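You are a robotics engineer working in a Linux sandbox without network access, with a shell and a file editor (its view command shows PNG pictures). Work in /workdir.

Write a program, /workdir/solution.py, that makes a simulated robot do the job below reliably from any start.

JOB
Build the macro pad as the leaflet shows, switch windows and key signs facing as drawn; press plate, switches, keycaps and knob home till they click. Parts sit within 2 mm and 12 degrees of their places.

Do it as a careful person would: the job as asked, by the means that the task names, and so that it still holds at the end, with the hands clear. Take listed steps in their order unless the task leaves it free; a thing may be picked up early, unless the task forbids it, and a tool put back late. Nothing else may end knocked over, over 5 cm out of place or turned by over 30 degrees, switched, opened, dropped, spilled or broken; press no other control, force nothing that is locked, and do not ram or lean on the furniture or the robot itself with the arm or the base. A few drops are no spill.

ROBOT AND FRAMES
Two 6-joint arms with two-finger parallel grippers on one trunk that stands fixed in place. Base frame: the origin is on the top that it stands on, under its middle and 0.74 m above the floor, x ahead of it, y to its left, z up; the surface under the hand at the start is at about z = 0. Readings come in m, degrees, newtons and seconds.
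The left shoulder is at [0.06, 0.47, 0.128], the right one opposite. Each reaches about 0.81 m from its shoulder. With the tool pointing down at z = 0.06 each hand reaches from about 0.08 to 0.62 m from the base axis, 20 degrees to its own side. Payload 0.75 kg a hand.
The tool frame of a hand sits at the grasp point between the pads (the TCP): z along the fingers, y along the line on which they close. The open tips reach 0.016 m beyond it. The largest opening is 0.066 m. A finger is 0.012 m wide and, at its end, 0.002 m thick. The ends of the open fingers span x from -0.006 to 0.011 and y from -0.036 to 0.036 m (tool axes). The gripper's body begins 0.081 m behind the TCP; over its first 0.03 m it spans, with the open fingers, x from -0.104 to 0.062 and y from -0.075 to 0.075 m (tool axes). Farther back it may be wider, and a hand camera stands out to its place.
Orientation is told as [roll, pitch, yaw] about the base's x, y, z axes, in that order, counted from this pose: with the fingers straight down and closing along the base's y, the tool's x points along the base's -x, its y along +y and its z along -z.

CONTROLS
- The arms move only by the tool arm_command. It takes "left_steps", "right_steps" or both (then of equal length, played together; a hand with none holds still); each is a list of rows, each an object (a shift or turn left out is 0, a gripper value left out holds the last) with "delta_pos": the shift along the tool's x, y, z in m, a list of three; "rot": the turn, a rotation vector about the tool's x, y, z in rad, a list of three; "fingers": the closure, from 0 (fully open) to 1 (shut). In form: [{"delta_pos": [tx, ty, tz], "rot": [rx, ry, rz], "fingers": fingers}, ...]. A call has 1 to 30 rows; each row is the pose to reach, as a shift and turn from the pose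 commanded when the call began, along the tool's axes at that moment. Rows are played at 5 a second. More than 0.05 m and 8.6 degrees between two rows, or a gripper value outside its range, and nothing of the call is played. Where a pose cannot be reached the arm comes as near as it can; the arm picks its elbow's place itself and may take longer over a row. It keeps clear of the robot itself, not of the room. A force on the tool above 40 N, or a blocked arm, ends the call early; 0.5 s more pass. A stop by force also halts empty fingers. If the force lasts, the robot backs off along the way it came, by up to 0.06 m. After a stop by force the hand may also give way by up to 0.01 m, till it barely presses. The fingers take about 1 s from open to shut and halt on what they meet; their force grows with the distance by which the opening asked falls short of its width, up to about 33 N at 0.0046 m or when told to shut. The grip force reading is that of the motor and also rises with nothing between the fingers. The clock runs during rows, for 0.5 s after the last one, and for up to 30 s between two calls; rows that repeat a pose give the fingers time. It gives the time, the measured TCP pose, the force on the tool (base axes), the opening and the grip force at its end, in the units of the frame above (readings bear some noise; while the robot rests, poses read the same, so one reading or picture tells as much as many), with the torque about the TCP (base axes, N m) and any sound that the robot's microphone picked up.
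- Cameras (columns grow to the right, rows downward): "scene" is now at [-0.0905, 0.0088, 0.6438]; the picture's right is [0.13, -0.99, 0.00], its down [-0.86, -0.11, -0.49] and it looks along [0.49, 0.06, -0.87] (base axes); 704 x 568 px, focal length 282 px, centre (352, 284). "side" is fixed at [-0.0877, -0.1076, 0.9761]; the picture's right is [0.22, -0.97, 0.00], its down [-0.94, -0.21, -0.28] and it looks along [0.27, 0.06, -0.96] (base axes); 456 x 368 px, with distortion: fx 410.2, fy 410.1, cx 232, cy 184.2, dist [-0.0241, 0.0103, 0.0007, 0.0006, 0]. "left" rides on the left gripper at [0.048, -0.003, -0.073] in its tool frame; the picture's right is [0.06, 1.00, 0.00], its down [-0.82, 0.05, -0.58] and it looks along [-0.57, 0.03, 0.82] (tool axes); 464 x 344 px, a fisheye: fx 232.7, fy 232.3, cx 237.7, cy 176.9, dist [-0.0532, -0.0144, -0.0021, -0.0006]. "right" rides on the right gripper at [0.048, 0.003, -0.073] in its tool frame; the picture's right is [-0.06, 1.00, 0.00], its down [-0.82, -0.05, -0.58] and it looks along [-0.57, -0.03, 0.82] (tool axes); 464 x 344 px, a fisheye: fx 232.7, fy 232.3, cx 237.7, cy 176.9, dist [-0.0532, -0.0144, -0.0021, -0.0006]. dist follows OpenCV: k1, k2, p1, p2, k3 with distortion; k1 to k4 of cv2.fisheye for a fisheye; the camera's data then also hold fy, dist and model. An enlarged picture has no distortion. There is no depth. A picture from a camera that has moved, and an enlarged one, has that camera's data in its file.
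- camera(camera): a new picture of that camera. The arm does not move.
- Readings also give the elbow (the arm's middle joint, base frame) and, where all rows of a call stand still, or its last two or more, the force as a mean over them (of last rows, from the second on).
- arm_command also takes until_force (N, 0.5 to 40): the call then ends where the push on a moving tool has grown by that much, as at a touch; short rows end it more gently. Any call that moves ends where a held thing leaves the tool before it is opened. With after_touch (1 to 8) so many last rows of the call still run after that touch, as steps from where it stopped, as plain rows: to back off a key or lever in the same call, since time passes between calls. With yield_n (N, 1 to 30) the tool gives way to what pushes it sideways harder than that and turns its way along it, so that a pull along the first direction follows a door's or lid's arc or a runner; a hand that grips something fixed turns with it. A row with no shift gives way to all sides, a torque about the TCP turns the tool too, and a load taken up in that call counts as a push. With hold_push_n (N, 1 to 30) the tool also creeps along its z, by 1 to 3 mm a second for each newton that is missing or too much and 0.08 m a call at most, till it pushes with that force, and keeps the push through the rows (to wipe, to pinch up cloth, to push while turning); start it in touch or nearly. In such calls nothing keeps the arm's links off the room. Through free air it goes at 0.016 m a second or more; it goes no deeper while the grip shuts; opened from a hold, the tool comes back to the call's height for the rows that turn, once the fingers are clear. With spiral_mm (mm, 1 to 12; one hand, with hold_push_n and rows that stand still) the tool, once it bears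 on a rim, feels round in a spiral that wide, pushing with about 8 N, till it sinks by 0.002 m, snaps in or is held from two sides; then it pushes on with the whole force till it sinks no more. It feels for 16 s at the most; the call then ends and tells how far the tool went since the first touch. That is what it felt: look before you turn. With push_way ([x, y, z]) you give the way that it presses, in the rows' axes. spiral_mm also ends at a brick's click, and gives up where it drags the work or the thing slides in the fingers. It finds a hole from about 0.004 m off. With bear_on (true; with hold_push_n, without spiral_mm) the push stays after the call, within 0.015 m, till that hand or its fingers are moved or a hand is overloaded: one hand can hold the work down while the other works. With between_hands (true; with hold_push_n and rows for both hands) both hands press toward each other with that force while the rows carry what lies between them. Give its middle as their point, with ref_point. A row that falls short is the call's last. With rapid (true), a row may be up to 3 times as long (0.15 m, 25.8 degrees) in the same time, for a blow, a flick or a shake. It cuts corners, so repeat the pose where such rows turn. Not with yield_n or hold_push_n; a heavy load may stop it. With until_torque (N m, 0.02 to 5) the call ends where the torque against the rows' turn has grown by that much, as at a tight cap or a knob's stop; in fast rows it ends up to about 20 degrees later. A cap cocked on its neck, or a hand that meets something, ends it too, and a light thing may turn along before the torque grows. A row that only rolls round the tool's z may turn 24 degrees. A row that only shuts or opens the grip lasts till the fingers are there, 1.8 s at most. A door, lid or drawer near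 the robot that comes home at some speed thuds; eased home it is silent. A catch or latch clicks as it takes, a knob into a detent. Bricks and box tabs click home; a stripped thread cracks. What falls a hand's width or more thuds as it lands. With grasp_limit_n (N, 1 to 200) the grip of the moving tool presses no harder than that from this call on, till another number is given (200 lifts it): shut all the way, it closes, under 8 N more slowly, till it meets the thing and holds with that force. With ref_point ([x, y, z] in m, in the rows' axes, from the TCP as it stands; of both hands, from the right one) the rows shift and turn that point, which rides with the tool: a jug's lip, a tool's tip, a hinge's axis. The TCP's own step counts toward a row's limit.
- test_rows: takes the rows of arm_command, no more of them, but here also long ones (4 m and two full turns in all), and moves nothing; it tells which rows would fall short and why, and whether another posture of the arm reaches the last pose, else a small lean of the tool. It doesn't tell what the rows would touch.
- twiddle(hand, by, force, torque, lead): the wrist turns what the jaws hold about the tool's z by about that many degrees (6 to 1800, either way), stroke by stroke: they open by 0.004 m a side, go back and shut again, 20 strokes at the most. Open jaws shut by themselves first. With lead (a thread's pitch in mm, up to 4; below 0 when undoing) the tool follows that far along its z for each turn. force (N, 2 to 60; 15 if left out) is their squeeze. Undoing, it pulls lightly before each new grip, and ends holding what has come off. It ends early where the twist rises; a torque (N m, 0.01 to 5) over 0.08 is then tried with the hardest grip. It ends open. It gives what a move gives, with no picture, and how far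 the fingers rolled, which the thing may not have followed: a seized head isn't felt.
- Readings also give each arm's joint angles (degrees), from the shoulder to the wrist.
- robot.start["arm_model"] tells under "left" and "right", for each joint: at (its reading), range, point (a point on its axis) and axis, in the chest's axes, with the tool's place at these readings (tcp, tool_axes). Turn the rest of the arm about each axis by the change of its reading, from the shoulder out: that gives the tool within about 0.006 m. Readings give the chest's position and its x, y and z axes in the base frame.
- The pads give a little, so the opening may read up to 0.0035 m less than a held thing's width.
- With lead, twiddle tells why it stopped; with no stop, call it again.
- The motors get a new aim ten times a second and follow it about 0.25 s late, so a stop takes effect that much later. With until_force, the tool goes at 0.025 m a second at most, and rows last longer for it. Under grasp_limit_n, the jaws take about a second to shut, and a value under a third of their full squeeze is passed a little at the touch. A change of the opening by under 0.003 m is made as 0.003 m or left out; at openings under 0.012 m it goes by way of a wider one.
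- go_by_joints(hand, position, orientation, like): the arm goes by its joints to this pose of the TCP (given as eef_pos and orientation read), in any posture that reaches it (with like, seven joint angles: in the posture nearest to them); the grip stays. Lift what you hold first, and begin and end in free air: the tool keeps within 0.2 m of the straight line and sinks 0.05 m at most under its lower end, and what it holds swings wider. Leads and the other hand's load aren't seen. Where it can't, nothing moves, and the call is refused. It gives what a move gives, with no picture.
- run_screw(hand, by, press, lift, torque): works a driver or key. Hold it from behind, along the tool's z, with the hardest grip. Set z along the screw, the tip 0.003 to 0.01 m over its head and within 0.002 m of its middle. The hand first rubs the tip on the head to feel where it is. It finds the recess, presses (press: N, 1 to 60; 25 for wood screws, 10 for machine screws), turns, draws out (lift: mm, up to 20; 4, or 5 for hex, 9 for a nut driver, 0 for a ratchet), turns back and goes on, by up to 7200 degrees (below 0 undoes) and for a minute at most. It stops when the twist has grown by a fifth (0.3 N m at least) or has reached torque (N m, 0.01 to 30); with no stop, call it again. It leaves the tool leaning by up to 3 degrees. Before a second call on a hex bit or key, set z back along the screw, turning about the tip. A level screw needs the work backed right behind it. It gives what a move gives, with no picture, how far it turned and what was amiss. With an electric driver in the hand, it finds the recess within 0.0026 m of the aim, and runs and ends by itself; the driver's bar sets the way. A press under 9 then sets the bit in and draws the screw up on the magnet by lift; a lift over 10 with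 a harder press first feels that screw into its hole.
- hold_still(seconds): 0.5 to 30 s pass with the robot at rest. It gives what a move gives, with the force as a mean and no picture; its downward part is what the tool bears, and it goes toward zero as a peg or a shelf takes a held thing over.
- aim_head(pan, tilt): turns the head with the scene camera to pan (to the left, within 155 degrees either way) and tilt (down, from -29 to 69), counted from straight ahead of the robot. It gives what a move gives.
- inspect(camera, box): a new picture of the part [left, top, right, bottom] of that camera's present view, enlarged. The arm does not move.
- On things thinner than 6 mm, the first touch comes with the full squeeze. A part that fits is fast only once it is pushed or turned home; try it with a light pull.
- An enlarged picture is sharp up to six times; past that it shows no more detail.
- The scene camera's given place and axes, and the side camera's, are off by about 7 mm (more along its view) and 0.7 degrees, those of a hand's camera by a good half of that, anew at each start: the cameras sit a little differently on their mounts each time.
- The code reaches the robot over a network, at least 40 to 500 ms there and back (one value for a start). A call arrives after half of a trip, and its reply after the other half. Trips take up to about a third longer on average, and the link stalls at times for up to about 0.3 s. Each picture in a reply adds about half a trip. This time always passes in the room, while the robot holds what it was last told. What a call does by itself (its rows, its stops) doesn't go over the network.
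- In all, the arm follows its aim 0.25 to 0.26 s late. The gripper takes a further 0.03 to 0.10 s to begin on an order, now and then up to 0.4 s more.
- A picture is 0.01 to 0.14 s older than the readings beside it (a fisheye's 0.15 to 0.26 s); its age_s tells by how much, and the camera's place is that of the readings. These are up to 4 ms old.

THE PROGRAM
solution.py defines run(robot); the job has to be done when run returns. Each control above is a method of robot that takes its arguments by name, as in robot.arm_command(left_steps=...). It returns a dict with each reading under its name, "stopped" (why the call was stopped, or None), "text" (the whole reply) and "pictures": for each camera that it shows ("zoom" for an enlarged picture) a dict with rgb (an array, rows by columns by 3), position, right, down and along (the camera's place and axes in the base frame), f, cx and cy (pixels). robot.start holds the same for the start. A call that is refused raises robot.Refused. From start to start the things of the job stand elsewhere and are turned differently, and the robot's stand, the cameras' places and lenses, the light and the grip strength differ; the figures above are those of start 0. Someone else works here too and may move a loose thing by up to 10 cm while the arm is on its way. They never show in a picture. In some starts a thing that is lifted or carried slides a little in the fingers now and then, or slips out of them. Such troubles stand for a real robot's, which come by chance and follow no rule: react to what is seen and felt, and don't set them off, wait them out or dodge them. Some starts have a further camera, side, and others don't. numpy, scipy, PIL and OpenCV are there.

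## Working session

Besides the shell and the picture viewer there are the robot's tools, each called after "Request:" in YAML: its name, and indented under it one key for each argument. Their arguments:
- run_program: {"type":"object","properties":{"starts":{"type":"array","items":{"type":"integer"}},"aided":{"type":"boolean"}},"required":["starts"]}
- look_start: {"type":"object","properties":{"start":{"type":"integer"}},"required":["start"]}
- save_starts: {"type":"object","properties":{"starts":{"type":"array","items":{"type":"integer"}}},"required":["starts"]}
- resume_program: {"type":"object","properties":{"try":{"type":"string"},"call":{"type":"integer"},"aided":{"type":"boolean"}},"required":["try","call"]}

Start 0 reads:
time_s: 0.0
left_eef_pos: [0.3511, 0.0302, 0.2179]
left_orientation: [1.1, 0.7, -0.3]
left_ft_force: [0.4, -0.9, 0.4]
left_torque: [0.1, 0.06, -0.03]
left_gripper_width: 0.066
left_gripper_force: 0.1
left_joint angles: [56.5, 49.3, 0.0, 12.9, 0.0, 119.0, 56.2]
left_elbow: [0.2071, 0.2481, 0.2779]
right_eef_pos: [0.3018, -0.2896, 0.3388]
right_orientation: [-0.4, 0.7, 0.1]
right_ft_force: [-0.1, 0.3, 0.3]
right_torque: [-0.04, -0.01, -0.02]
right_gripper_width: 0.066
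right_gripper_force: 0.0
right_joint angles: [36.7, -6.8, 0.0, 76.1, 0.1, 111.5, 36.6]
right_elbow: [0.079, -0.4559, 0.4329]
chest position: [0.0, 0.0001, 0.1281]
chest axes: [[1.0, 0.0, 0.0], [0.0, 1.0, 0.0], [0.0, 0.0, 1.0]]
head pan, tilt: [7.2, 60.5]
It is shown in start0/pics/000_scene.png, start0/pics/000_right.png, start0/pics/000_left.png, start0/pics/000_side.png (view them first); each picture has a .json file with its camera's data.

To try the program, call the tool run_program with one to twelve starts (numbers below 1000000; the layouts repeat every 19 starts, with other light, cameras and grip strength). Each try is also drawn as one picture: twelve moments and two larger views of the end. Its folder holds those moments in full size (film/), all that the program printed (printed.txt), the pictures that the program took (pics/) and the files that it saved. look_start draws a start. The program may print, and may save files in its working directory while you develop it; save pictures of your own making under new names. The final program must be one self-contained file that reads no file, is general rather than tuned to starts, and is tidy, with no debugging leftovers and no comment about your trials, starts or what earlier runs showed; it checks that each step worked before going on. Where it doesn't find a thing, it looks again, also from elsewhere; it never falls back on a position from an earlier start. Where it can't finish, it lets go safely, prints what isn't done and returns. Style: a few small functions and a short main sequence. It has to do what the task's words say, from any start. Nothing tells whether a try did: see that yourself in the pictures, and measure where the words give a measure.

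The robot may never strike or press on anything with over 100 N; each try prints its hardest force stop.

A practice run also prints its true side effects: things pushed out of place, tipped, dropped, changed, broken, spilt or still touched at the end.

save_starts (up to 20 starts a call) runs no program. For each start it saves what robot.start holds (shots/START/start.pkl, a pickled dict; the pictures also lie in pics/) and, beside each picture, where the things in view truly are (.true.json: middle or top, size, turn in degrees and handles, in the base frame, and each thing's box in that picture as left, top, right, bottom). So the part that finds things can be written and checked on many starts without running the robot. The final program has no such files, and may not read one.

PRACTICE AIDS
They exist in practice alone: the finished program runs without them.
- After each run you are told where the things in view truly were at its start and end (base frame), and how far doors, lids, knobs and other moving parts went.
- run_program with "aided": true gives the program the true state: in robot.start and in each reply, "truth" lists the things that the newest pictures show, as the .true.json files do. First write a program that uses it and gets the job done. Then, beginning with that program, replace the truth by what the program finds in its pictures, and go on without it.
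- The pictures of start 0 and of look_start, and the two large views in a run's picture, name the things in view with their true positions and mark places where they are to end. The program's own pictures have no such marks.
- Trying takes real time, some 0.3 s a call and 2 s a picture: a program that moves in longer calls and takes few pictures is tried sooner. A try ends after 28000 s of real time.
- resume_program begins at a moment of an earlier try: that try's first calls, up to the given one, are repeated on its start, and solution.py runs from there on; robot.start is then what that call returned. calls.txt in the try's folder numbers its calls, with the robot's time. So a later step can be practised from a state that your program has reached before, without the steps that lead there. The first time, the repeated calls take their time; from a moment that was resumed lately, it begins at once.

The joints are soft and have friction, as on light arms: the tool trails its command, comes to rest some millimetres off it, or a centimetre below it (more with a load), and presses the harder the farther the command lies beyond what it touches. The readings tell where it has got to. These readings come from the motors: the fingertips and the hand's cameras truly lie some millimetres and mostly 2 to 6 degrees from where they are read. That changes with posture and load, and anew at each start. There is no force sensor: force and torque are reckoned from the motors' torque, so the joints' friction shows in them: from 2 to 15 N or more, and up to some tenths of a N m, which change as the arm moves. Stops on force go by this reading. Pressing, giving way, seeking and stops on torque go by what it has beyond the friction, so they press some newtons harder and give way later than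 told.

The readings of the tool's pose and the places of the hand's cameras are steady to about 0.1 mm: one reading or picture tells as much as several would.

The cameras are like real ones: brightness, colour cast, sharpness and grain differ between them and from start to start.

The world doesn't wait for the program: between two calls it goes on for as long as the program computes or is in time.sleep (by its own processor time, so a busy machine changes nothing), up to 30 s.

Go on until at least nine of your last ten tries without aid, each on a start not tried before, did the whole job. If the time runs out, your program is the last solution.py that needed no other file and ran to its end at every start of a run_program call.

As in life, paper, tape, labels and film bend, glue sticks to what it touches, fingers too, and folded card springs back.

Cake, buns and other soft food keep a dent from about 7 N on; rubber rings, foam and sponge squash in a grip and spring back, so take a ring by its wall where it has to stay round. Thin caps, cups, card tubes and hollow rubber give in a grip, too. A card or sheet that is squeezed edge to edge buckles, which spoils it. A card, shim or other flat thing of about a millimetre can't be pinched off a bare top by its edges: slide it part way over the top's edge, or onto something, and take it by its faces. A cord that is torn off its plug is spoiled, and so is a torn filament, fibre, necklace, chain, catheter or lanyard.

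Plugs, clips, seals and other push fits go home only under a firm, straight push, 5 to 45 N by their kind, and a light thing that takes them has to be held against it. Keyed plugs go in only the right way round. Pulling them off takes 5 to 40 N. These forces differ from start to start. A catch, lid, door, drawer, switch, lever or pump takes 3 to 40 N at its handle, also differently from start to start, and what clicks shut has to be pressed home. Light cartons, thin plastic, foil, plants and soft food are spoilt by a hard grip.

```bash
cd /workdir; ls -laR . | head -50; cat start0/pics/*.json | head -150
```

```text
.:
total 16
drwxr-xr-x  4 agent agent 4096 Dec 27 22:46 .
drwxr-xr-x 22 root  root  4096 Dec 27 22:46 ..
drwxr-xr-x  2 agent agent 4096 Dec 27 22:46 pics
drwxr-xr-x  3 agent agent 4096 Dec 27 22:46 start0

./pics:
total 8
drwxr-xr-x 2 agent agent 4096 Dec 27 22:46 .
drwxr-xr-x 4 agent agent 4096 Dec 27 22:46 ..

./start0:
total 12
drwxr-xr-x 3 agent agent 4096 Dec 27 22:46 .
drwxr-xr-x 4 agent agent 4096 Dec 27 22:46 ..
drwxr-xr-x 2 agent agent 4096 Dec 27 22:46 pics

./start0/pics:
total 1288
drwxr-xr-x 2 agent agent   4096 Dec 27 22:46 .
drwxr-xr-x 3 agent agent   4096 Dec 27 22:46 ..
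-rw-r--r-- 1 agent agent    275 Jan  1  1970 000_left.json
-rw-r--r-- 1 agent agent 218832 Jan  1  1970 000_left.png
-rw-r--r-- 1 agent agent    279 Jan  1  1970 000_right.json
-rw-r--r-- 1 agent agent 241508 Jan  1  1970 000_right.png
-rw-r--r-- 1 agent agent    198 Jan  1  1970 000_scene.json
-rw-r--r-- 1 agent agent 572556 Jan  1  1970 000_scene.png
-rw-r--r-- 1 agent agent    277 Jan  1  1970 000_side.json
-rw-r--r-- 1 agent agent 256648 Jan  1  1970 000_side.png
{"position": [0.3042, 0.0257, 0.2917], "right": [-0.0555, 0.9982, 0.0209], "down": [0.824, 0.034, 0.5656], "along": [0.5639, 0.0487, -0.8244], "f": 232.7, "cx": 237.7, "cy": 176.9, "fy": 232.3, "dist": [-0.0532, -0.0144, -0.0021, -0.0006], "model": "fisheye", "age_s": 0.189}{"position": [0.2542, -0.2864, 0.4119], "right": [0.0569, 0.9984, -0.007], "down": [0.8241, -0.0431, 0.5648], "along": [0.5636, -0.0379, -0.8252], "f": 232.7, "cx": 237.7, "cy": 176.9, "fy": 232.3, "dist": [-0.0532, -0.0144, -0.0021, -0.0006], "model": "fisheye", "age_s": 0.213}{"position": [-0.0905, 0.0088, 0.6438], "right": [0.1262, -0.992, 0.0], "down": [-0.8637, -0.1099, -0.4918], "along": [0.4879, 0.0621, -0.8707], "f": 282.4, "cx": 352.0, "cy": 284.0, "age_s": 0.041}{"position": [-0.0877, -0.1076, 0.9761], "right": [0.2227, -0.9749, 0.0], "down": [-0.9367, -0.214, -0.2771], "along": [0.2701, 0.0617, -0.9608], "f": 410.2, "cx": 232.0, "cy": 184.2, "fy": 410.1, "dist": [-0.0241, 0.0103, 0.0007, 0.0006, 0], "model": "radial", "age_s": 0.028}
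```

View /workdir/start0/pics/000_scene.png

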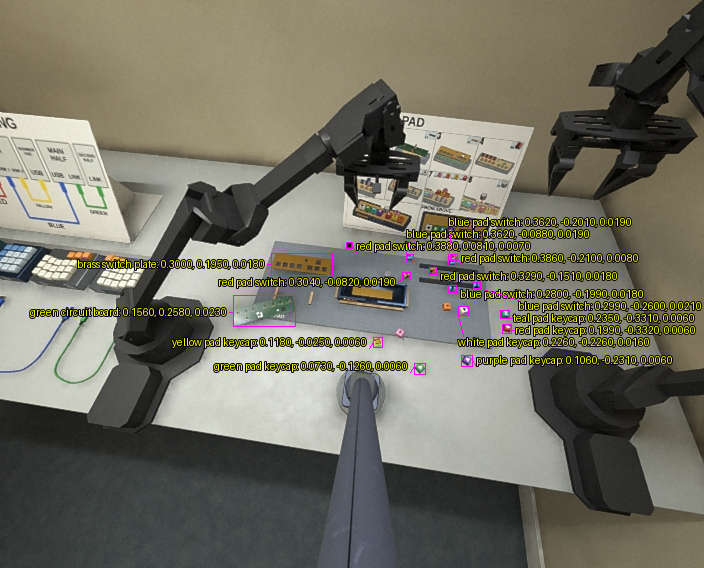

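View /workdir/start0/pics/000_right.png

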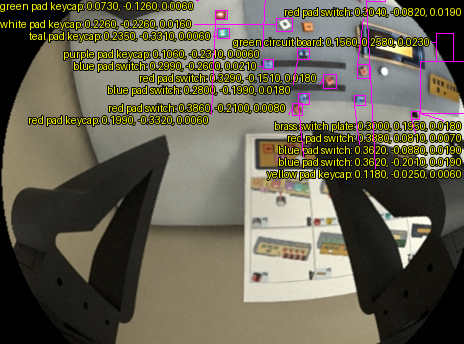

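View /workdir/start0/pics/000_left.png

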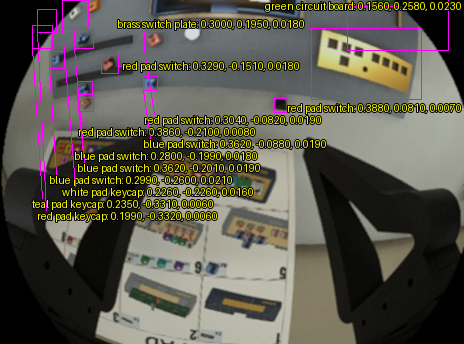

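View /workdir/start0/pics/000_side.png

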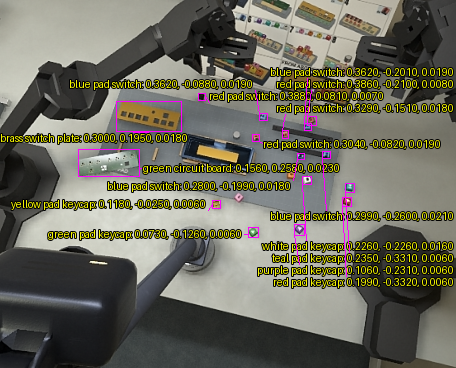

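Request:
save_starts:
  starts: [0,1,2,3,4,5,6,7,8,9,10,11,12,13,14,15,16,17,18]

```text
shots/0: start.pkl, pics/000_scene.true.json, pics/000_right.true.json, pics/000_left.true.json, pics/000_side.true.json
shots/1: start.pkl, pics/000_scene.true.json, pics/000_right.true.json, pics/000_left.true.json, pics/000_side.true.json
shots/2: start.pkl, pics/000_scene.true.json, pics/000_right.true.json, pics/000_left.true.json, pics/000_side.true.json
shots/3: start.pkl, pics/000_scene.true.json, pics/000_right.true.json, pics/000_left.true.json, pics/000_side.true.json
shots/4: start.pkl, pics/000_scene.true.json, pics/000_right.true.json, pics/000_left.true.json, pics/000_side.true.json
shots/5: start.pkl, pics/000_scene.true.json, pics/000_right.true.json, pics/000_left.true.json, pics/000_side.true.json
shots/6: start.pkl, pics/000_scene.true.json, pics/000_right.true.json, pics/000_left.true.json, pics/000_side.true.json
shots/7: start.pkl, pics/000_scene.true.json, pics/000_right.true.json, pics/000_left.true.json, pics/000_side.true.json
shots/8: start.pkl, pics/000_scene.true.json, pics/000_right.true.json, pics/000_left.true.json, pics/000_side.true.json
shots/9: start.pkl, pics/000_scene.true.json, pics/000_right.true.json, pics/000_left.true.json, pics/000_side.true.json
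shots/10: start.pkl, pics/000_scene.true.json, pics/000_right.true.json, pics/000_left.true.json, pics/000_side.true.json
shots/11: start.pkl, pics/000_scene.true.json, pics/000_right.true.json, pics/000_left.true.json, pics/000_side.true.json
shots/12: start.pkl, pics/000_scene.true.json, pics/000_right.true.json, pics/000_left.true.json, pics/000_side.true.json
shots/13: start.pkl, pics/000_scene.true.json, pics/000_right.true.json, pics/000_left.true.json, pics/000_side.true.json
shots/14: start.pkl, pics/000_scene.true.json, pics/000_right.true.json, pics/000_left.true.json, pics/000_side.true.json
shots/15: start.pkl, pics/000_scene.true.json, pics/000_right.true.json, pics/000_left.true.json, pics/000_side.true.json
shots/16: start.pkl, pics/000_scene.true.json, pics/000_right.true.json, pics/000_left.true.json, pics/000_side.true.json
shots/17: start.pkl, pics/000_scene.true.json, pics/000_right.true.json, pics/000_left.true.json, pics/000_side.true.json
shots/18: start.pkl, pics/000_scene.true.json, pics/000_right.true.json, pics/000_left.true.json, pics/000_side.true.json
```

```bash
cd /workdir; nproc; free -g; python3 -c "import numpy, scipy, cv2, PIL, sys; print(sys.version, numpy.__version__, scipy.__version__, cv2.__version__, PIL.__version__)"; pip list 2>/dev/null | head -80
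```

```text
2
               total        used        free      shared  buff/cache   available
Mem:               3           0           3           0           0           3
Swap:              0           0           0
3.13.15 (main, Aug  5 2026, 12:25:43) [GCC 15.3.0] 2.3.5 1.16.1 4.12.0 12.3.0
```

```bash
cd /workdir; ls -R shots/0; cat shots/0/pics/000_scene.true.json; python3 -c "
import pickle
s=pickle.load(open('shots/0/start.pkl','rb'))
for k,v in s.items():
    if k!='pictures': print(k,':',v)
for k,v in s['pictures'].items(): print(k,{a:(b if a!='rgb' else b.shape) for a,b in v.items()})
"
```

```text
shots/0:
pics
start.pkl

shots/0/pics:
000_left.json
000_left.png
000_left.true.json
000_right.json
000_right.png
000_right.true.json
000_scene.json
000_scene.png
000_scene.true.json
000_side.json
000_side.png
000_side.true.json
{"time_s": 0.0, "things": [{"name": "green circuit board", "centre": [0.156, 0.258, 0.023], "size": [0.148, 0.042, 0.022], "yaw": 112.0, "tilt": 8, "foot_top_z": [0.006, 0.041], "box": [233, 295, 295, 326]}, {"name": "brass switch plate", "centre": [0.3, 0.195, 0.018], "size": [0.156, 0.05, 0.002], "yaw": -90.0, "tilt": 0, "foot_top_z": [0.017, 0.019], "box": [271, 253, 332, 275]}, {"name": "red pad switch", "centre": [0.388, 0.081, 0.007], "size": [0.016, 0.016, 0.018], "yaw": 179.0, "tilt": 123, "foot_top_z": [-0.004, 0.019], "box": [346, 242, 352, 248]}, {"name": "red pad switch", "centre": [0.304, -0.082, 0.019], "size": [0.016, 0.016, 0.018], "yaw": -60.0, "tilt": 0, "foot_top_z": [0.01, 0.028], "box": [402, 272, 410, 279]}, {"name": "red pad switch", "centre": [0.329, -0.151, 0.018], "size": [0.016, 0.016, 0.018], "yaw": -150.0, "tilt": 32, "foot_top_z": [0.006, 0.03], "box": [429, 267, 436, 274]}, {"name": "red pad switch", "centre":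 [0.386, -0.21, 0.008], "size": [0.016, 0.016, 0.018], "yaw": 122.0, "tilt": 31, "foot_top_z": [-0.004, 0.02], "box": [450, 254, 457, 260]}, {"name": "blue pad switch", "centre": [0.362, -0.088, 0.019], "size": [0.016, 0.016, 0.018], "yaw": 176.0, "tilt": 0, "foot_top_z": [0.01, 0.028], "box": [406, 254, 413, 261]}, {"name": "blue pad switch", "centre": [0.28, -0.199, 0.018], "size": [0.016, 0.016, 0.018], "yaw": 88.0, "tilt": 73, "foot_top_z": [0.008, 0.028], "box": [448, 285, 456, 292]}, {"name": "blue pad switch", "centre": [0.362, -0.201, 0.019], "size": [0.016, 0.016, 0.018], "yaw": -164.0, "tilt": 0, "foot_top_z": [0.01, 0.028], "box": [448, 259, 455, 265]}, {"name": "blue pad switch", "centre": [0.299, -0.26, 0.021], "size": [0.016, 0.016, 0.018], "yaw": -90.0, "tilt": 0, "foot_top_z": [0.012, 0.03], "box": [473, 282, 480, 288]}, {"name": "white pad keycap", "centre": [0.226, -0.226, 0.016], "size": [0.018, 0.018, 0.011], "yaw": -61.0, "tilt": 0, "foot_top_z": [0.01, 0.021], "box": [458, 306, 468, 315]}, {"name": "green pad keycap", "centre": [0.073, -0.126, 0.006], "size": [0.018, 0.018, 0.011], "yaw": -41.0, "tilt": 0, "foot_top_z": [0.0, 0.011], "box": [414, 363, 425, 374]}, {"name": "teal pad keycap", "centre": [0.235, -0.331, 0.006], "size": [0.018, 0.018, 0.011], "yaw": -178.0, "tilt": 0, "foot_top_z": [0.0, 0.011], "box": [500, 310, 509, 318]}, {"name": "purple pad keycap", "centre": [0.106, -0.231, 0.006], "size": [0.018, 0.018, 0.011], "yaw": -118.0, "tilt": 0, "foot_top_z": [0.0, 0.011], "box": [461, 355, 472, 366]}, {"name": "red pad keycap", "centre": [0.199, -0.332, 0.006], "size": [0.018, 0.018, 0.011], "yaw": -97.0, "tilt": 0, "foot_top_z": [0.0, 0.011], "box": [502, 324, 511, 333]}, {"name": "yellow pad keycap", "centre": [0.118, -0.025, 0.006], "size":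 [0.018, 0.018, 0.011], "yaw": -68.0, "tilt": 180, "foot_top_z": [0.0, 0.011], "box": [373, 337, 382, 347]}]}stopped : None
text : time_s: 0.0
left_eef_pos: [0.3511, 0.0302, 0.2179]
left_orientation: [1.1, 0.7, -0.3]
left_ft_force: [0.4, -0.9, 0.4]
left_torque: [0.1, 0.06, -0.03]
left_gripper_width: 0.066
left_gripper_force: 0.1
left_joint angles: [56.5, 49.3, 0.0, 12.9, 0.0, 119.0, 56.2]
left_elbow: [0.2071, 0.2481, 0.2779]
right_eef_pos: [0.3018, -0.2896, 0.3388]
right_orientation: [-0.4, 0.7, 0.1]
right_ft_force: [-0.1, 0.3, 0.3]
right_torque: [-0.04, -0.01, -0.02]
right_gripper_width: 0.066
right_gripper_force: 0.0
right_joint angles: [36.7, -6.8, 0.0, 76.1, 0.1, 111.5, 36.6]
right_elbow: [0.079, -0.4559, 0.4329]
chest position: [0.0, 0.0001, 0.1281]
chest axes: [[1.0, 0.0, 0.0], [0.0, 1.0, 0.0], [0.0, 0.0, 1.0]]
head pan, tilt: [7.2, 60.5]
time_s : 0.0
left_eef_pos : [0.3511, 0.0302, 0.2179]
left_orientation : [1.1, 0.7, -0.3]
left_ft_force : [0.4, -0.9, 0.4]
left_torque : [0.1, 0.06, -0.03]
left_gripper_width : 0.066
left_gripper_force : 0.1
left_joint angles : [56.5, 49.3, 0.0, 12.9, 0.0, 119.0, 56.2]
left_elbow : [0.2071, 0.2481, 0.2779]
right_eef_pos : [0.3018, -0.2896, 0.3388]
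right_orientation : [-0.4, 0.7, 0.1]
right_ft_force : [-0.1, 0.3, 0.3]
right_torque : [-0.04, -0.01, -0.02]
right_gripper_width : 0.066
right_gripper_force : 0.0
right_joint angles : [36.7, -6.8, 0.0, 76.1, 0.1, 111.5, 36.6]
right_elbow : [0.079, -0.4559, 0.4329]
chest position : [0.0, 0.0001, 0.1281]
chest axes : [[1.0, 0.0, 0.0], [0.0, 1.0, 0.0], [0.0, 0.0, 1.0]]
head pan, tilt : [7.2, 60.5]
arm_model : {'left': {'at': [56.51, 49.34, 0.0, 12.95, 0.02, 119.01, 56.19], 'range': [[-175.0, 175.0], [-104.0, 70.0], [0.0, 0.0], [2.0, 178.0], [-175.0, 175.0], [-105.0, 126.0], [-175.0, 175.0]], 'point': [[0.06, 0.47, -0.048], [0.06, 0.47, 0.0], [0.06, 0.47, 0.0], [0.207, 0.2478, 0.1503], [0.3047, 0.1002, 0.2433], [0.3535, 0.0263, 0.2898], [0.3522, 0.0283, 0.1851]], 'axis': [[0.0, 0.0, -1.0], [0.834, 0.5517, 0.0], [0.0, 0.0, 0.0], [0.834, 0.5517, 0.0], [-0.4885, 0.7384, -0.465], [0.8341, 0.5516, -0.0003], [0.0128, -0.0187, 0.9997]], 'slides': [False, False, False, False, False, False, False], 'tcp': [0.351, 0.0301, 0.0901], 'tool_axes': [[-0.9999, 0.005, 0.0121], [0.0052, 0.9998, 0.0187], [-0.012, 0.0187, -0.9998]]}, 'right': {'at': [36.69, -6.77, 0.0, 76.15, 0.09, 111.47, 36.57], 'range': [[-175.0, 175.0], [-104.0, 70.0], [0.0, 0.0], [2.0, 178.0], [-175.0, 175.0], [-105.0, 126.0], [-175.0, 175.0]], 'point': [[0.06, -0.47, -0.048], [0.06, -0.47, 0.0], [0.06, -0.47, 0.0], [0.0791, -0.4558, 0.305], [0.2292, -0.344, 0.3754], [0.3042, -0.288, 0.4106], [0.3029, -0.2888, 0.3059]], 'axis': [[0.0, 0.0, 1.0], [-0.5975, 0.8019, 0.0], [0.0, 0.0, 0.0], [-0.5975, 0.8019, 0.0], [0.7505, 0.5592, 0.3522], [-0.5979, 0.8015, 0.0015], [-0.0128, -0.0077, -0.9999]], 'slides': [False, False, False, False, False, False, False], 'tcp': [0.3017, -0.2896, 0.2109], 'tool_axes': [[-0.9999, -0.0019, 0.012],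 [-0.002, 1.0, -0.0077], [-0.012, -0.0077, -0.9999]]}}
scene {'position': array([-0.0905,  0.0088,  0.6438]), 'right': array([ 0.1262, -0.992 ,  0.    ]), 'down': array([-0.8637, -0.1099, -0.4918]), 'along': array([ 0.4879,  0.0621, -0.8707]), 'f': 282.4, 'cx': 352.0, 'cy': 284.0, 'age_s': 0.041, 'rgb': (568, 704, 3)}
right {'position': array([ 0.2542, -0.2864,  0.4119]), 'right': array([ 0.0569,  0.9984, -0.007 ]), 'down': array([ 0.8241, -0.0431,  0.5648]), 'along': array([ 0.5636, -0.0379, -0.8252]), 'f': 232.7, 'cx': 237.7, 'cy': 176.9, 'fy': 232.3, 'dist': array([-0.0532, -0.0144, -0.0021, -0.0006]), 'model': 'fisheye', 'age_s': 0.213, 'rgb': (344, 464, 3)}
left {'position': array([0.3042, 0.0257, 0.2917]), 'right': array([-0.0555,  0.9982,  0.0209]), 'down': array([0.824 , 0.034 , 0.5656]), 'along': array([ 0.5639,  0.0487, -0.8244]), 'f': 232.7, 'cx': 237.7, 'cy': 176.9, 'fy': 232.3, 'dist': array([-0.0532, -0.0144, -0.0021, -0.0006]), 'model': 'fisheye', 'age_s': 0.189, 'rgb': (344, 464, 3)}
side {'position': array([-0.0877, -0.1076,  0.9761]), 'right': array([ 0.2227, -0.9749,  0.    ]), 'down': array([-0.9367, -0.214 , -0.2771]), 'along': array([ 0.2701,  0.0617, -0.9608]), 'f': 410.2, 'cx': 232.0, 'cy': 184.2, 'fy': 410.1, 'dist': array([-0.0241,  0.0103,  0.0007,  0.0006,  0.    ]), 'model': 'radial', 'age_s': 0.028, 'rgb': (368, 456, 3)}
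```

```bash
cd /workdir; cat > /tmp/t.py <<'E'
import json,glob,pickle
for s in range(19):
    th={}
    for f in glob.glob(f'shots/{s}/pics/*.true.json'):
        for t in json.load(open(f))['things']:
            th[(t['name'],tuple(t['centre']))]=t
    st=pickle.load(open(f'shots/{s}/start.pkl','rb'))
    print('==',s,list(st['pictures']), st['left_eef_pos'], st['right_eef_pos'], st['head pan, tilt'], st['chest position'], st['arm_model']['left']['point'][1], st['pictures']['scene']['position'], st['pictures']['scene']['f'], st['pictures']['scene']['rgb'].shape)
    for k,t in sorted(th.items()):
        print('   ',t['name'],t['centre'],t['size'],t['yaw'],t['tilt'],{a:b for a,b in t.items() if a not in('name','centre','size','yaw','tilt','box','foot_top_z')} or '')
E
python3 /tmp/t.py | head -150
```

```text
== 0 ['scene', 'right', 'left', 'side'] [0.3511, 0.0302, 0.2179] [0.3018, -0.2896, 0.3388] [7.2, 60.5] [0.0, 0.0001, 0.1281] [0.06, 0.47, 0.0] [-0.0905  0.0088  0.6438] 282.4 (568, 704, 3)
    blue pad switch [0.28, -0.199, 0.018] [0.016, 0.016, 0.018] 88.0 73 
    blue pad switch [0.299, -0.26, 0.021] [0.016, 0.016, 0.018] -90.0 0 
    blue pad switch [0.362, -0.201, 0.019] [0.016, 0.016, 0.018] -164.0 0 
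    blue pad switch [0.362, -0.088, 0.019] [0.016, 0.016, 0.018] 176.0 0 
    brass switch plate [0.3, 0.195, 0.018] [0.156, 0.05, 0.002] -90.0 0 
    green circuit board [0.156, 0.258, 0.023] [0.148, 0.042, 0.022] 112.0 8 
    green pad keycap [0.073, -0.126, 0.006] [0.018, 0.018, 0.011] -41.0 0 
    purple pad keycap [0.106, -0.231, 0.006] [0.018, 0.018, 0.011] -118.0 0 
    red pad keycap [0.199, -0.332, 0.006] [0.018, 0.018, 0.011] -97.0 0 
    red pad switch [0.304, -0.082, 0.019] [0.016, 0.016, 0.018] -60.0 0 
    red pad switch [0.329, -0.151, 0.018] [0.016, 0.016, 0.018] -150.0 32 
    red pad switch [0.386, -0.21, 0.008] [0.016, 0.016, 0.018] 122.0 31 
    red pad switch [0.388, 0.081, 0.007] [0.016, 0.016, 0.018] 179.0 123 
    teal pad keycap [0.235, -0.331, 0.006] [0.018, 0.018, 0.011] -178.0 0 
    white pad keycap [0.226, -0.226, 0.016] [0.018, 0.018, 0.011] -61.0 0 
    yellow pad keycap [0.118, -0.025, 0.006] [0.018, 0.018, 0.011] -68.0 180 
== 1 ['scene', 'right', 'left', 'side'] [0.3251, 0.137, 0.2492] [0.3134, -0.1615, 0.2871] [-2.8, 60.9] [-0.0, 0.0, 0.1281] [0.06, 0.47, 0.0] [-0.0904 -0.0034  0.6434] 318.3 (568, 704, 3)
    blue pad switch [0.321, -0.172, 0.017] [0.016, 0.016, 0.018] -10.0 123 
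    blue pad switch [0.334, -0.063, 0.019] [0.016, 0.016, 0.018] 62.0 0 
    blue pad switch [0.378, -0.043, 0.019] [0.016, 0.016, 0.018] 152.0 0 
    blue pad switch [0.41, -0.105, 0.019] [0.016, 0.016, 0.018] 162.0 0 
    brass switch plate [0.35, 0.245, 0.018] [0.156, 0.05, 0.002] -90.0 0 
    green circuit board [0.178, 0.251, 0.02] [0.148, 0.042, 0.022] -161.0 7 
    green pad keycap [0.17, -0.143, 0.006] [0.018, 0.018, 0.011] -78.0 180 
    purple pad keycap [0.122, -0.094, 0.006] [0.018, 0.018, 0.011] -178.0 0 
    red pad keycap [0.301, -0.298, 0.006] [0.018, 0.018, 0.011] -131.0 0 
    red pad switch [0.361, 0.052, 0.019] [0.016, 0.016, 0.018] -53.0 0 
    red pad switch [0.405, -0.308, 0.008] [0.016, 0.016, 0.018] 7.0 105 
    red pad switch [0.41, -0.068, 0.019] [0.016, 0.016, 0.018] -98.0 0 
    red pad switch [0.434, 0.133, 0.009] [0.016, 0.016, 0.018] -47.0 0 
    teal pad keycap [0.162, -0.286, 0.006] [0.018, 0.018, 0.011] -145.0 0 
    white pad keycap [0.222, 0.097, 0.016] [0.018, 0.018, 0.011] -90.0 0 
    yellow pad keycap [0.21, -0.19, 0.016] [0.018, 0.018, 0.011] -159.0 0 
== 2 ['scene', 'right', 'left', 'side'] [0.3222, 0.1435, 0.2559] [0.3203, -0.148, 0.2746] [5.1, 63.6] [0.0, 0.0002, 0.128] [0.06, 0.47, 0.0] [-0.0942  0.0059  0.6402] 339.3 (568, 704, 3)
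    blue pad switch [0.343, 0.142, 0.019] [0.016, 0.016, 0.018] 77.0 0 
    blue pad switch [0.356, 0.053, 0.019] [0.016, 0.016, 0.018] 79.0 0 
    blue pad switch [0.387, -0.145, 0.008] [0.016, 0.016, 0.018] 93.0 31 
    blue pad switch [0.417, -0.205, 0.007] [0.016, 0.016, 0.018] 45.0 123 
    brass switch plate [0.3, 0.245, 0.018] [0.156, 0.05, 0.002] -90.0 0 
    green circuit board [0.178, 0.259, 0.021] [0.148, 0.042, 0.022] -19.0 0 
    green pad keycap [0.143, -0.143, 0.016] [0.018, 0.018, 0.011] 158.0 0 
    purple pad keycap [0.179, 0.022, 0.016] [0.018, 0.018, 0.011] -100.0 0 
    red pad keycap [0.108, -0.239, 0.006] [0.018, 0.018, 0.011] -170.0 0 
    red pad switch [0.289, -0.263, 0.008] [0.016, 0.016, 0.018] -4.0 105 
    red pad switch [0.315, -0.131, 0.019] [0.016, 0.016, 0.018] -15.0 0 
    red pad switch [0.38, -0.129, 0.007] [0.016, 0.016, 0.018] 3.0 123 
    red pad switch [0.385, 0.094, 0.009] [0.016, 0.016, 0.018] -67.0 0 
    teal pad keycap [0.22, -0.294, 0.006] [0.018, 0.018, 0.011] 84.0 0 
    white pad keycap [0.042, -0.083, 0.006] [0.018, 0.018, 0.011] -83.0 0 
    yellow pad keycap [0.063, -0.143, 0.006] [0.018, 0.018, 0.011] 59.0 0 
== 3 ['scene', 'right', 'left', 'side'] [0.3421, 0.0858, 0.2515] [0.2806, -0.2151, 0.3171] [6.4, 68.8] [0.0001, 0.0002, 0.128] [0.06, 0.47, 0.0] [-0.1015  0.0065  0.6346] 358.4 (568, 704, 3)
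    blue pad switch [0.268, -0.235, 0.019] [0.016, 0.016, 0.018] 2.0 0 
    blue pad switch [0.316, -0.13, 0.019] [0.016, 0.016, 0.018] -90.0 0 
    blue pad switch [0.316, -0.039, 0.019] [0.016, 0.016, 0.018] 141.0 0 
    blue pad switch [0.331, 0.036, 0.019] [0.016, 0.016, 0.018] 50.0 0 
    brass switch plate [0.3, 0.195, 0.018] [0.156, 0.05, 0.002] -90.0 0 
    green circuit board [0.145, 0.184, 0.021] [0.148, 0.042, 0.022] -174.0 0 
    green pad keycap [0.225, -0.185, 0.016] [0.018, 0.018, 0.011] -153.0 0 
    purple pad keycap [0.109, -0.115, 0.006] [0.018, 0.018, 0.011] -135.0 0 
    red pad keycap [0.224, -0.258, 0.016] [0.018, 0.018, 0.011] 144.0 0 
    red pad switch [0.364, -0.111, 0.019] [0.016, 0.016, 0.018] -164.0 0 
    red pad switch [0.38, -0.292, 0.009] [0.016, 0.016, 0.018] 179.0 0 
    red pad switch [0.383, 0.008, 0.009] [0.016, 0.016, 0.018] 61.0 0 
    red pad switch [0.417, -0.157, 0.008] [0.016, 0.016, 0.018] 151.0 105 
    teal pad keycap [0.107, -0.267, 0.006] [0.018, 0.018, 0.011] -90.0 0 
    white pad keycap [0.145, -0.162, 0.016] [0.018, 0.018, 0.011] -19.0 0 
    yellow pad keycap [-0.005, -0.074, 0.006] [0.018, 0.018, 0.011] 40.0 0 
== 4 ['scene', 'right', 'left', 'side'] [0.3434, 0.2382, 0.2623] [0.3463, -0.0659, 0.2209] [14.3, 66.7] [0.0001, 0.0001, 0.1279] [0.06, 0.47, 0.0] [-0.1002  0.0152  0.6367] 264.1 (568, 704, 3)
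    blue pad switch [0.367, -0.127, 0.017] [0.016, 0.016, 0.018] 92.0 123 
    blue pad switch [0.436, -0.047, 0.008] [0.016, 0.016, 0.018] 156.0 31 
    blue pad switch [0.437, 0.021, 0.009] [0.016, 0.016, 0.018] -147.0 0 
    blue pad switch [0.454, -0.05, 0.007] [0.016, 0.016, 0.018] -22.0 123 
    brass switch plate [0.35, 0.295, 0.018] [0.156, 0.05, 0.002] -90.0 0 
    green circuit board [0.184, 0.246, 0.021] [0.148, 0.042, 0.022] 13.0 8 
    green pad keycap [0.241, -0.119, 0.016] [0.018, 0.018, 0.011] 98.0 0 
    purple pad keycap [0.291, -0.137, 0.016] [0.018, 0.018, 0.011] 143.0 0 
    red pad keycap [0.199, -0.238, 0.006] [0.018, 0.018, 0.011] 160.0 0 
    red pad switch [0.323, -0.04, 0.018] [0.016, 0.016, 0.018] 109.0 73 
    red pad switch [0.367, 0.139, 0.019] [0.016, 0.016, 0.018] 57.0 0 
    red pad switch [0.374, -0.151, 0.017] [0.016, 0.016, 0.018] 99.0 123 
    red pad switch [0.374, 0.008, 0.019] [0.016, 0.016, 0.018] -147.0 0 
    teal pad keycap [0.291, -0.176, 0.016] [0.018, 0.018, 0.011] 41.0 0 
    white pad keycap [0.161, -0.132, 0.006] [0.018, 0.018, 0.011] -170.0 180 
    yellow pad keycap [0.129, 0.028, 0.006] [0.018, 0.018, 0.011] -89.0 0 
== 5 ['scene', 'right', 'left', 'side'] [0.3147, 0.1603, 0.2932] [0.2733, -0.0924, 0.2812] [5.9, 61.1] [-0.0001, 0.0, 0.1279] [0.06, 0.47, 0.0] [-0.091   0.0071  0.6431] 316.9 (568, 704, 3)
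    blue pad switch [0.335, -0.226, 0.018] [0.016, 0.016, 0.018] -122.0 32 
    blue pad switch [0.361, -0.093, 0.019] [0.016, 0.016, 0.018] -107.0 0 
    blue pad switch [0.434, 0.096, 0.007] [0.016, 0.016, 0.018] -128.0 123 
    blue pad switch [0.437, -0.114, 0.008] [0.016, 0.016, 0.018] -18.0 105 
    brass switch plate [0.35, 0.195, 0.018] [0.156, 0.05, 0.002] -90.0 0 
    green circuit board [0.159, 0.21, 0.016] [0.148, 0.042, 0.022] -76.0 9 
    green pad keycap [0.181, -0.185, 0.01] [0.018, 0.018, 0.011] 1.0 38 
    purple pad keycap [0.054, -0.112, 0.006] [0.018, 0.018, 0.011] 95.0 0 
    red pad keycap [0.143, -0.277, 0.006] [0.018, 0.018, 0.011] -35.0 0 
    red pad switch [0.323, -0.141, 0.019] [0.016, 0.016, 0.018] -54.0 0 
    red pad switch [0.374, -0.061, 0.019] [0.016, 0.016, 0.018] -97.0 0 
    red pad switch [0.377, 0.091, 0.019] [0.016, 0.016, 0.018] 64.0 0 
    red pad switch [0.412, -0.053, 0.019] [0.016, 0.016, 0.018] -25.0 0 
    teal pad keycap [0.235, -0.348, 0.006] [0.018, 0.018, 0.011] 19.0 0 
    white pad keycap [0.212, -0.102, 0.016] [0.018, 0.018, 0.011] -57.0 0 
    yellow pad keycap [0.202, 0.009, 0.016] [0.018, 0.018, 0.011] 81.0 0 
== 6 ['scene', 'right', 'left', 'side'] [0.315, 0.1603, 0.2466] [0.3385, -0.0961, 0.2209] [14.8, 67.1] [0.0001, 0.0, 0.1279] [0.06, 0.47, 0.0] [-0.1008  0.0156  0.6363] 354.8 (568, 704, 3)
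    blue pad switch [0.305, -0.111, 0.019] [0.016, 0.016, 0.018] 123.0 0 
    blue pad switch [0.349, -0.072, 0.021] [0.016, 0.016, 0.018] -90.0 0 
    blue pad switch [0.356, 0.032, 0.019] [0.016, 0.016, 0.018] 47.0 0 
    blue pad switch [0.396, -0.003, 0.019] [0.016, 0.016, 0.018] -72.0 0 
    brass switch plate [0.35, 0.295, 0.018] [0.156, 0.05, 0.002] -90.0 0 
    green circuit board [0.257, 0.332, 0.028] [0.148, 0.042, 0.022] 22.0 7 
    green pad keycap [0.24, -0.061, 0.016] [0.018, 0.018, 0.011] -1.0 0 
    purple pad keycap [0.212, 0.048, 0.016] [0.018, 0.018, 0.011] -92.0 0 
    red pad keycap [0.267, -0.219, 0.006] [0.018, 0.018, 0.011] 180.0 0 
    red pad switch [0.329, -0.03, 0.019] [0.016, 0.016, 0.018] -108.0 0 
    red pad switch [0.393, -0.116, 0.021] [0.016, 0.016, 0.018] -90.0 0 
    red pad switch [0.431, 0.114, 0.008] [0.016, 0.016, 0.018] -82.0 31 
    red pad switch [0.456, -0.144, 0.008] [0.016, 0.016, 0.018] -113.0 105 
    teal pad keycap [0.172, -0.221, 0.006] [0.018, 0.018, 0.011] 174.0 0 
    white pad keycap [0.115, -0.141, 0.006] [0.018, 0.018, 0.011] 136.0 0 
    yellow pad keycap [0.209, 0.17, 0.016] [0.018, 0.018, 0.011] 7.0 0 
== 7 ['scene', 'right', 'left', 'side'] [0.3182, 0.1533, 0.2747] [0.3227, -0.1412, 0.2222] [-1.1, 64.2] [0.0001, -0.0001, 0.1279] [0.06, 0.47, 0.0] [-0.0948 -0.0013  0.6394] 339.0 (568, 704, 3)
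    blue pad switch [0.299, -0.283, 0.008] [0.016, 0.016, 0.018] -168.0 73 
    blue pad switch [0.382, -0.124, 0.018] [0.016, 0.016, 0.018] 93.0 90 
    blue pad switch [0.401, -0.035, 0.019] [0.016, 0.016, 0.018] -164.0 0 
    blue pad switch [0.433, -0.159, 0.009] [0.016, 0.016, 0.018] 28.0 0 
    brass switch plate [0.35, 0.245, 0.018] [0.156, 0.05, 0.002] -90.0 0 
    green circuit board [0.205, 0.258, 0.023] [0.148, 0.042, 0.022] -33.0 6 
    green pad keycap [0.204, -0.156, 0.016] [0.018, 0.018, 0.011] -8.0 0 
    purple pad keycap [0.209, 0.127, 0.016] [0.018, 0.018, 0.011] 4.0 0 
    red pad keycap [0.244, -0.221, 0.016] [0.018, 0.018, 0.011] 162.0 0 
    red pad switch [0.348, -0.019, 0.019] [0.016, 0.016, 0.018] 140.0 0 
    red pad switch [0.373, 0.079, 0.019] [0.016, 0.016, 0.018] -134.0 0 
    red pad switch [0.399, -0.276, 0.008] [0.016, 0.016, 0.018] -91.0 105 
    red pad switch [0.43, -0.122, 0.008] [0.016, 0.016, 0.018] 39.0 90 
    teal pad keycap [0.194, -0.328, 0.006] [0.018, 0.018, 0.011] 47.0 0 
    white pad keycap [0.052, -0.119, 0.006] [0.018, 0.018, 0.011] 24.0 0 
    yellow pad keycap [0.198, 0.084, 0.016] [0.018, 0.018, 0.011] 79.0 0 
== 8 ['scene', 'right', 'left', 'side'] [0.3374, 0.1002, 0.221] [0.3596, -0.2114, 0.2223] [0.2, 68.8] [-0.0, -0.0001, 0.1283] [0.06, 0.47, 0.0] [-1.011e-01  2.000e-04  6.346e-01] 314.5 (568, 704, 3)
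    blue pad switch [0.311, -0.179, 0.019] [0.016, 0.016, 0.018] 173.0 0 
    blue pad switch [0.387, -0.05, 0.018] [0.016, 0.016, 0.018] -163.0 105 
    blue pad switch [0.411, -0.019, 0.019] [0.016, 0.016, 0.018] -23.0 0 
    blue pad switch [0.453, 0.111, 0.007] [0.016, 0.016, 0.018] -132.0 123 
    brass switch plate [0.35, 0.245, 0.018] [0.156, 0.05, 0.002] -90.0 0 
    green circuit board [0.243, 0.217, 0.026] [0.148, 0.042, 0.022] 29.0 14 
    green pad keycap [0.107, -0.014, 0.006] [0.018, 0.018, 0.011] -34.0 0 
    purple pad keycap [0.132, -0.083, 0.006] [0.018, 0.018, 0.011] 83.0 0 
    red pad keycap [0.086, -0.204, 0.006] [0.018, 0.018, 0.011] 153.0 0 
    red pad switch [0.35, 0.048, 0.019] [0.016, 0.016, 0.018] 174.0 0 
    red pad switch [0.366, -0.206, 0.018] [0.016, 0.016, 0.018] -164.0 73 
    red pad switch [0.418, 0.048, 0.019] [0.016, 0.016, 0.018] -23.0 0 
    red pad switch [0.453, -0.116, 0.007] [0.016, 0.016, 0.018] -128.0 123 Traceback (most recent call last):
  File "/tmp/t.py", line 10, in <module>
    print('   ',t['name'],t['centre'],t['size'],t['yaw'],t['tilt'],{a:b for a,b in t.items() if a not in('name','centre','size','yaw','tilt','box','foot_top_z')} or '')
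    ~~~~~^^^^^^^^^^^^^^^^^^^^^^^^^^^^^^^^^^^^^^^^^^^^^^^^^^^^^^^^^^^^^^^^^^^^^^^^^^^^^^^^^^^^^^^^^^^^^^^^^^^^^^^^^^^^^^^^^^^^^^^^^^^^^^^^^^^^^^^^^^^^^^^^^^^^^^^^^^^^^^^
BrokenPipeError: [Errno 32] Broken pipe
```

Request:
look_start:
  start: 1

```text
time_s: 0.0
left_eef_pos: [0.3251, 0.137, 0.2492]
left_orientation: [0.7, 0.5, -0.2]
left_ft_force: [0.7, 0.5, 0.8]
left_torque: [0.0, 0.0, -0.01]
left_gripper_width: 0.0661
left_gripper_force: 0.0
left_joint angles: [51.5, 14.4, 0.0, 66.9, 0.0, 99.6, 51.2]
left_elbow: [0.1421, 0.367, 0.4041]
right_eef_pos: [0.3134, -0.1615, 0.2871]
right_orientation: [-0.6, 0.6, 0.3]
right_ft_force: [0.0, -0.3, -0.2]
right_torque: [-0.01, 0.0, 0.0]
right_gripper_width: 0.0661
right_gripper_force: 0.1
right_joint angles: [50.6, 10.1, 0.0, 65.7, 0.1, 105.1, 50.3]
right_elbow: [0.1311, -0.3839, 0.4129]
chest position: [-0.0, 0.0, 0.1281]
chest axes: [[1.0, 0.0004, 0.0], [-0.0004, 1.0, 0.0], [0.0, 0.0, 1.0]]
head pan, tilt: [-2.8, 60.9]
pictures: runs/002_start1/pics/000_scene.png, runs/002_start1/pics/000_right.png, runs/002_start1/pics/000_left.png, runs/002_start1/pics/000_side.png
```

View /workdir/runs/002_start1/pics/000_scene.png

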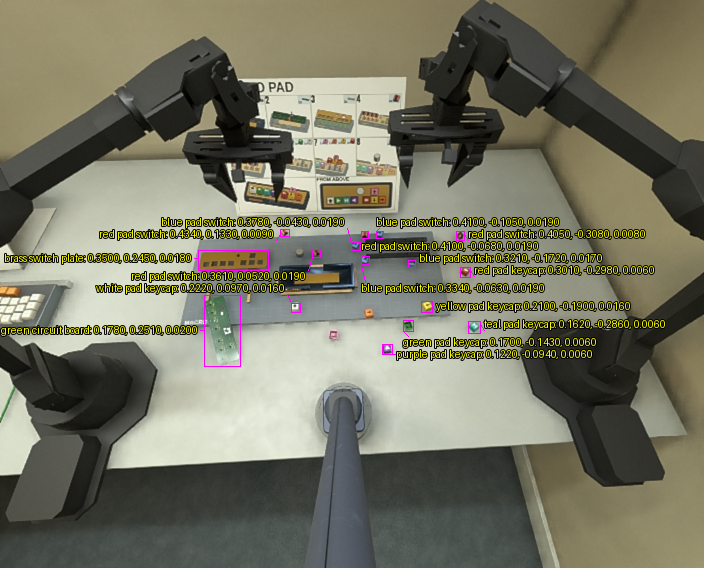

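View /workdir/shots/1/pics/000_scene.png

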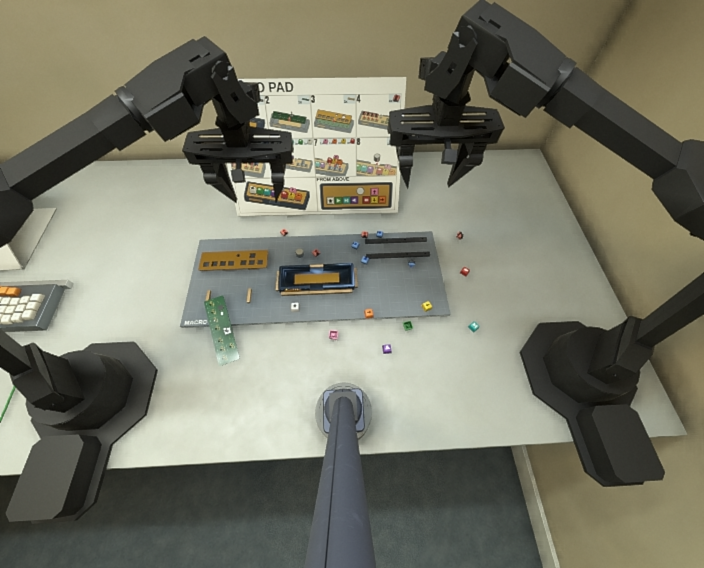

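```bash
cd /workdir; cat > solution.py <<'E'
import numpy as np, time
from PIL import Image
def run(robot):
    print([a for a in dir(robot) if not a.startswith('_')])
    print(robot.start.keys())
    r=robot.go_by_joints(hand='left',position=[0.30,0.45,0.25],orientation=[0,0,0])
    print(r['text'], r.keys(), list(r.get('pictures',{})))
    r=robot.go_by_joints(hand='right',position=[0.30,-0.45,0.25],orientation=[0,0,0])
    print(r['text'])
    r=robot.camera(camera='scene')
    print(r['text'])
    def z(name,box,cam='scene'):
        r=robot.inspect(camera=cam,box=box)
        p=r['pictures']['zoom']
        print(name,{a:(b if a!='rgb' else b.shape) for a,b in p.items()})
        Image.fromarray(p['rgb']).save(f'z_{name}.png')
        return r
    r=z('leaf',[225,70,415,220]); print(r['text'])
    z('l1',[225,85,325,160]); z('l2',[310,85,410,160]); z('l3',[225,135,325,220]); z('l4',[310,135,410,220])
    z('case',[265,235,375,315]); z('plate',[180,235,290,315]);z('pcb',[170,280,290,370]); z('sw',[340,220,480,300]); z('caps',[320,280,490,370])
    r=robot.arm_command(left_steps=[{'delta_pos':[0,0,0.01]}])
    print(r['text'], list(r.get('pictures',{})))
    print(r.get('truth'))
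E
```

```text
(no output)
```

Request:
run_program:
  starts: [1]
  aided: true

```text
start 1: the program ran to its end; ended at 10 s after 14 calls; force stops 0; side effects: none; picture: runs/003_start1/film.png
truly, at the start (base frame, m): green circuit board middle [0.178, 0.251, 0.02], turned -161.0 degrees; brass switch plate middle [0.35, 0.245, 0.018], turned -90.0 degrees; red pad switch middle [0.361, 0.052, 0.019], turned -53.0 degrees; red pad switch middle [0.434, 0.133, 0.009], turned -47.0 degrees; red pad switch middle [0.41, -0.068, 0.019], turned -98.0 degrees; red pad switch middle [0.405, -0.308, 0.008], turned 7.0 degrees; blue pad switch middle [0.41, -0.105, 0.019], turned 162.0 degrees; blue pad switch middle [0.334, -0.063, 0.019], turned 62.0 degrees; blue pad switch middle [0.378, -0.043, 0.019], turned 152.0 degrees; blue pad switch middle [0.321, -0.172, 0.017], turned -10.0 degrees; white pad keycap middle [0.222, 0.097, 0.016], turned -90.0 degrees; green pad keycap middle [0.17, -0.143, 0.006], turned -78.0 degrees; teal pad keycap middle [0.162, -0.286, 0.006], turned -145.0 degrees; purple pad keycap middle [0.122, -0.094, 0.006], turned -178.0 degrees; red pad keycap middle [0.301, -0.298, 0.006], turned -131.0 degrees; yellow pad keycap middle [0.21, -0.19, 0.016], turned -159.0 degrees
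truly, at the end (base frame, m): green circuit board middle [0.178, 0.251, 0.02], turned -161.0 degrees; brass switch plate middle [0.35, 0.245, 0.018], turned -90.0 degrees; red pad switch middle [0.361, 0.052, 0.019], turned -53.0 degrees; red pad switch middle [0.434, 0.133, 0.009], turned -47.0 degrees; red pad switch middle [0.41, -0.068, 0.019], turned -98.0 degrees; red pad switch middle [0.405, -0.308, 0.008], turned 7.0 degrees; blue pad switch middle [0.41, -0.105, 0.019], turned 162.0 degrees; blue pad switch middle [0.334, -0.063, 0.019], turned 62.0 degrees; blue pad switch middle [0.378, -0.043, 0.019], turned 152.0 degrees; blue pad switch middle [0.321, -0.172, 0.017], turned -10.0 degrees; white pad keycap middle [0.222, 0.097, 0.016], turned -90.0 degrees; green pad keycap middle [0.17, -0.143, 0.006], turned -78.0 degrees; teal pad keycap middle [0.162, -0.286, 0.006], turned -145.0 degrees; purple pad keycap middle [0.122, -0.094, 0.006], turned -178.0 degrees; red pad keycap middle [0.301, -0.298, 0.006], turned -131.0 degrees; yellow pad keycap middle [0.21, -0.19, 0.016], turned -159.0 degrees
hest position: [-0.0, 0.0, 0.1281]
chest axes: [[1.0, 0.0, 0.0], [0.0, 1.0, 0.0], [0.0, 0.0, 1.0]]
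head pan, tilt: [-2.8, 60.9] []
[{'name': 'green circuit board', 'centre': [0.178, 0.251, 0.02], 'size': [0.148, 0.042, 0.022], 'yaw': -161.0, 'tilt': 7, 'foot_top_z': [0.0, 0.04]}, {'name': 'brass switch plate', 'centre': [0.35, 0.245, 0.018], 'size': [0.156, 0.05, 0.002], 'yaw': -90.0, 'tilt': 0, 'foot_top_z': [0.017, 0.019]}, {'name': 'red pad switch', 'centre': [0.361, 0.052, 0.019], 'size': [0.016, 0.016, 0.018], 'yaw': -53.0, 'tilt': 0, 'foot_top_z': [0.01, 0.028]}, {'name': 'red pad switch', 'centre': [0.434, 0.133, 0.009], 'size': [0.016, 0.016, 0.018], 'yaw': -47.0, 'tilt': 0, 'foot_top_z': [0.0, 0.018]}, {'name': 'red pad switch', 'centre': [0.41, -0.068, 0.019], 'size': [0.016, 0.016, 0.018], 'yaw': -98.0, 'tilt': 0, 'foot_top_z': [0.01, 0.028]}, {'name': 'red pad switch', 'centre': [0.405, -0.308, 0.008], 'size': [0.016, 0.016, 0.018], 'yaw': 7.0, 'tilt': 105, 'foot_top_z': [-0.002, 0.017]}, {'name': 'blue pad switch', 'centre': [0.41, -0.105, 0.019], 'size': [0.016, 0.016, 0.018], 'yaw': 162.0, 'tilt': 0, 'foot_top_z': [0.01, 0.028]}, {'name': 'blue pad switch', 'centre': [0.334, -0.063, 0.019], 'size': [0.016, 0.016, 0.018], 'yaw': 62.0, 'tilt': 0, 'foot_top_z': [0.01, 0.028]}, {'name': 'blue pad switch', 'centre': [0.378, -0.043, 0.019], 'size': [0.016, 0.016, 0.018], 'yaw': 152.0, 'tilt': 0, 'foot_top_z': [0.01, 0.028]}, {'name': 'blue pad switch', 'centre': [0.321, -0.172, 0.017], 'size': [0.016, 0.016, 0.018], 'yaw': -10.0, 'tilt': 123, 'foot_top_z': [0.006, 0.029]}, {'name': 'white pad keycap', 'centre': [0.222, 0.097, 0.016], 'size': [0.018, 0.018, 0.011], 'yaw': -90.0, 'tilt': 0, 'foot_top_z': [0.01, 0.021]}, {'name': 'green pad keycap', 'centre': [0.17, -0.143, 0.006], 'size': [0.018, 0.018, 0.011], 'yaw': -78.0, 'tilt': 180, 'foot_top_z': [0.0, 0.011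]}, {'name': 'teal pad keycap', 'centre': [0.162, -0.286, 0.006], 'size': [0.018, 0.018, 0.011], 'yaw': -145.0, 'tilt': 0, 'foot_top_z': [0.0, 0.011]}, {'name': 'purple pad keycap', 'centre': [0.122, -0.094, 0.006], 'size': [0.018, 0.018, 0.011], 'yaw': -178.0, 'tilt': 0, 'foot_top_z': [0.0, 0.011]}, {'name': 'red pad keycap', 'centre': [0.301, -0.298, 0.006], 'size': [0.018, 0.018, 0.011], 'yaw': -131.0, 'tilt': 0, 'foot_top_z': [0.0, 0.011]}, {'name': 'yellow pad keycap', 'centre': [0.21, -0.19, 0.016], 'size': [0.018, 0.018, 0.011], 'yaw': -159.0, 'tilt': 0, 'foot_top_z': [0.01, 0.021]}]
```

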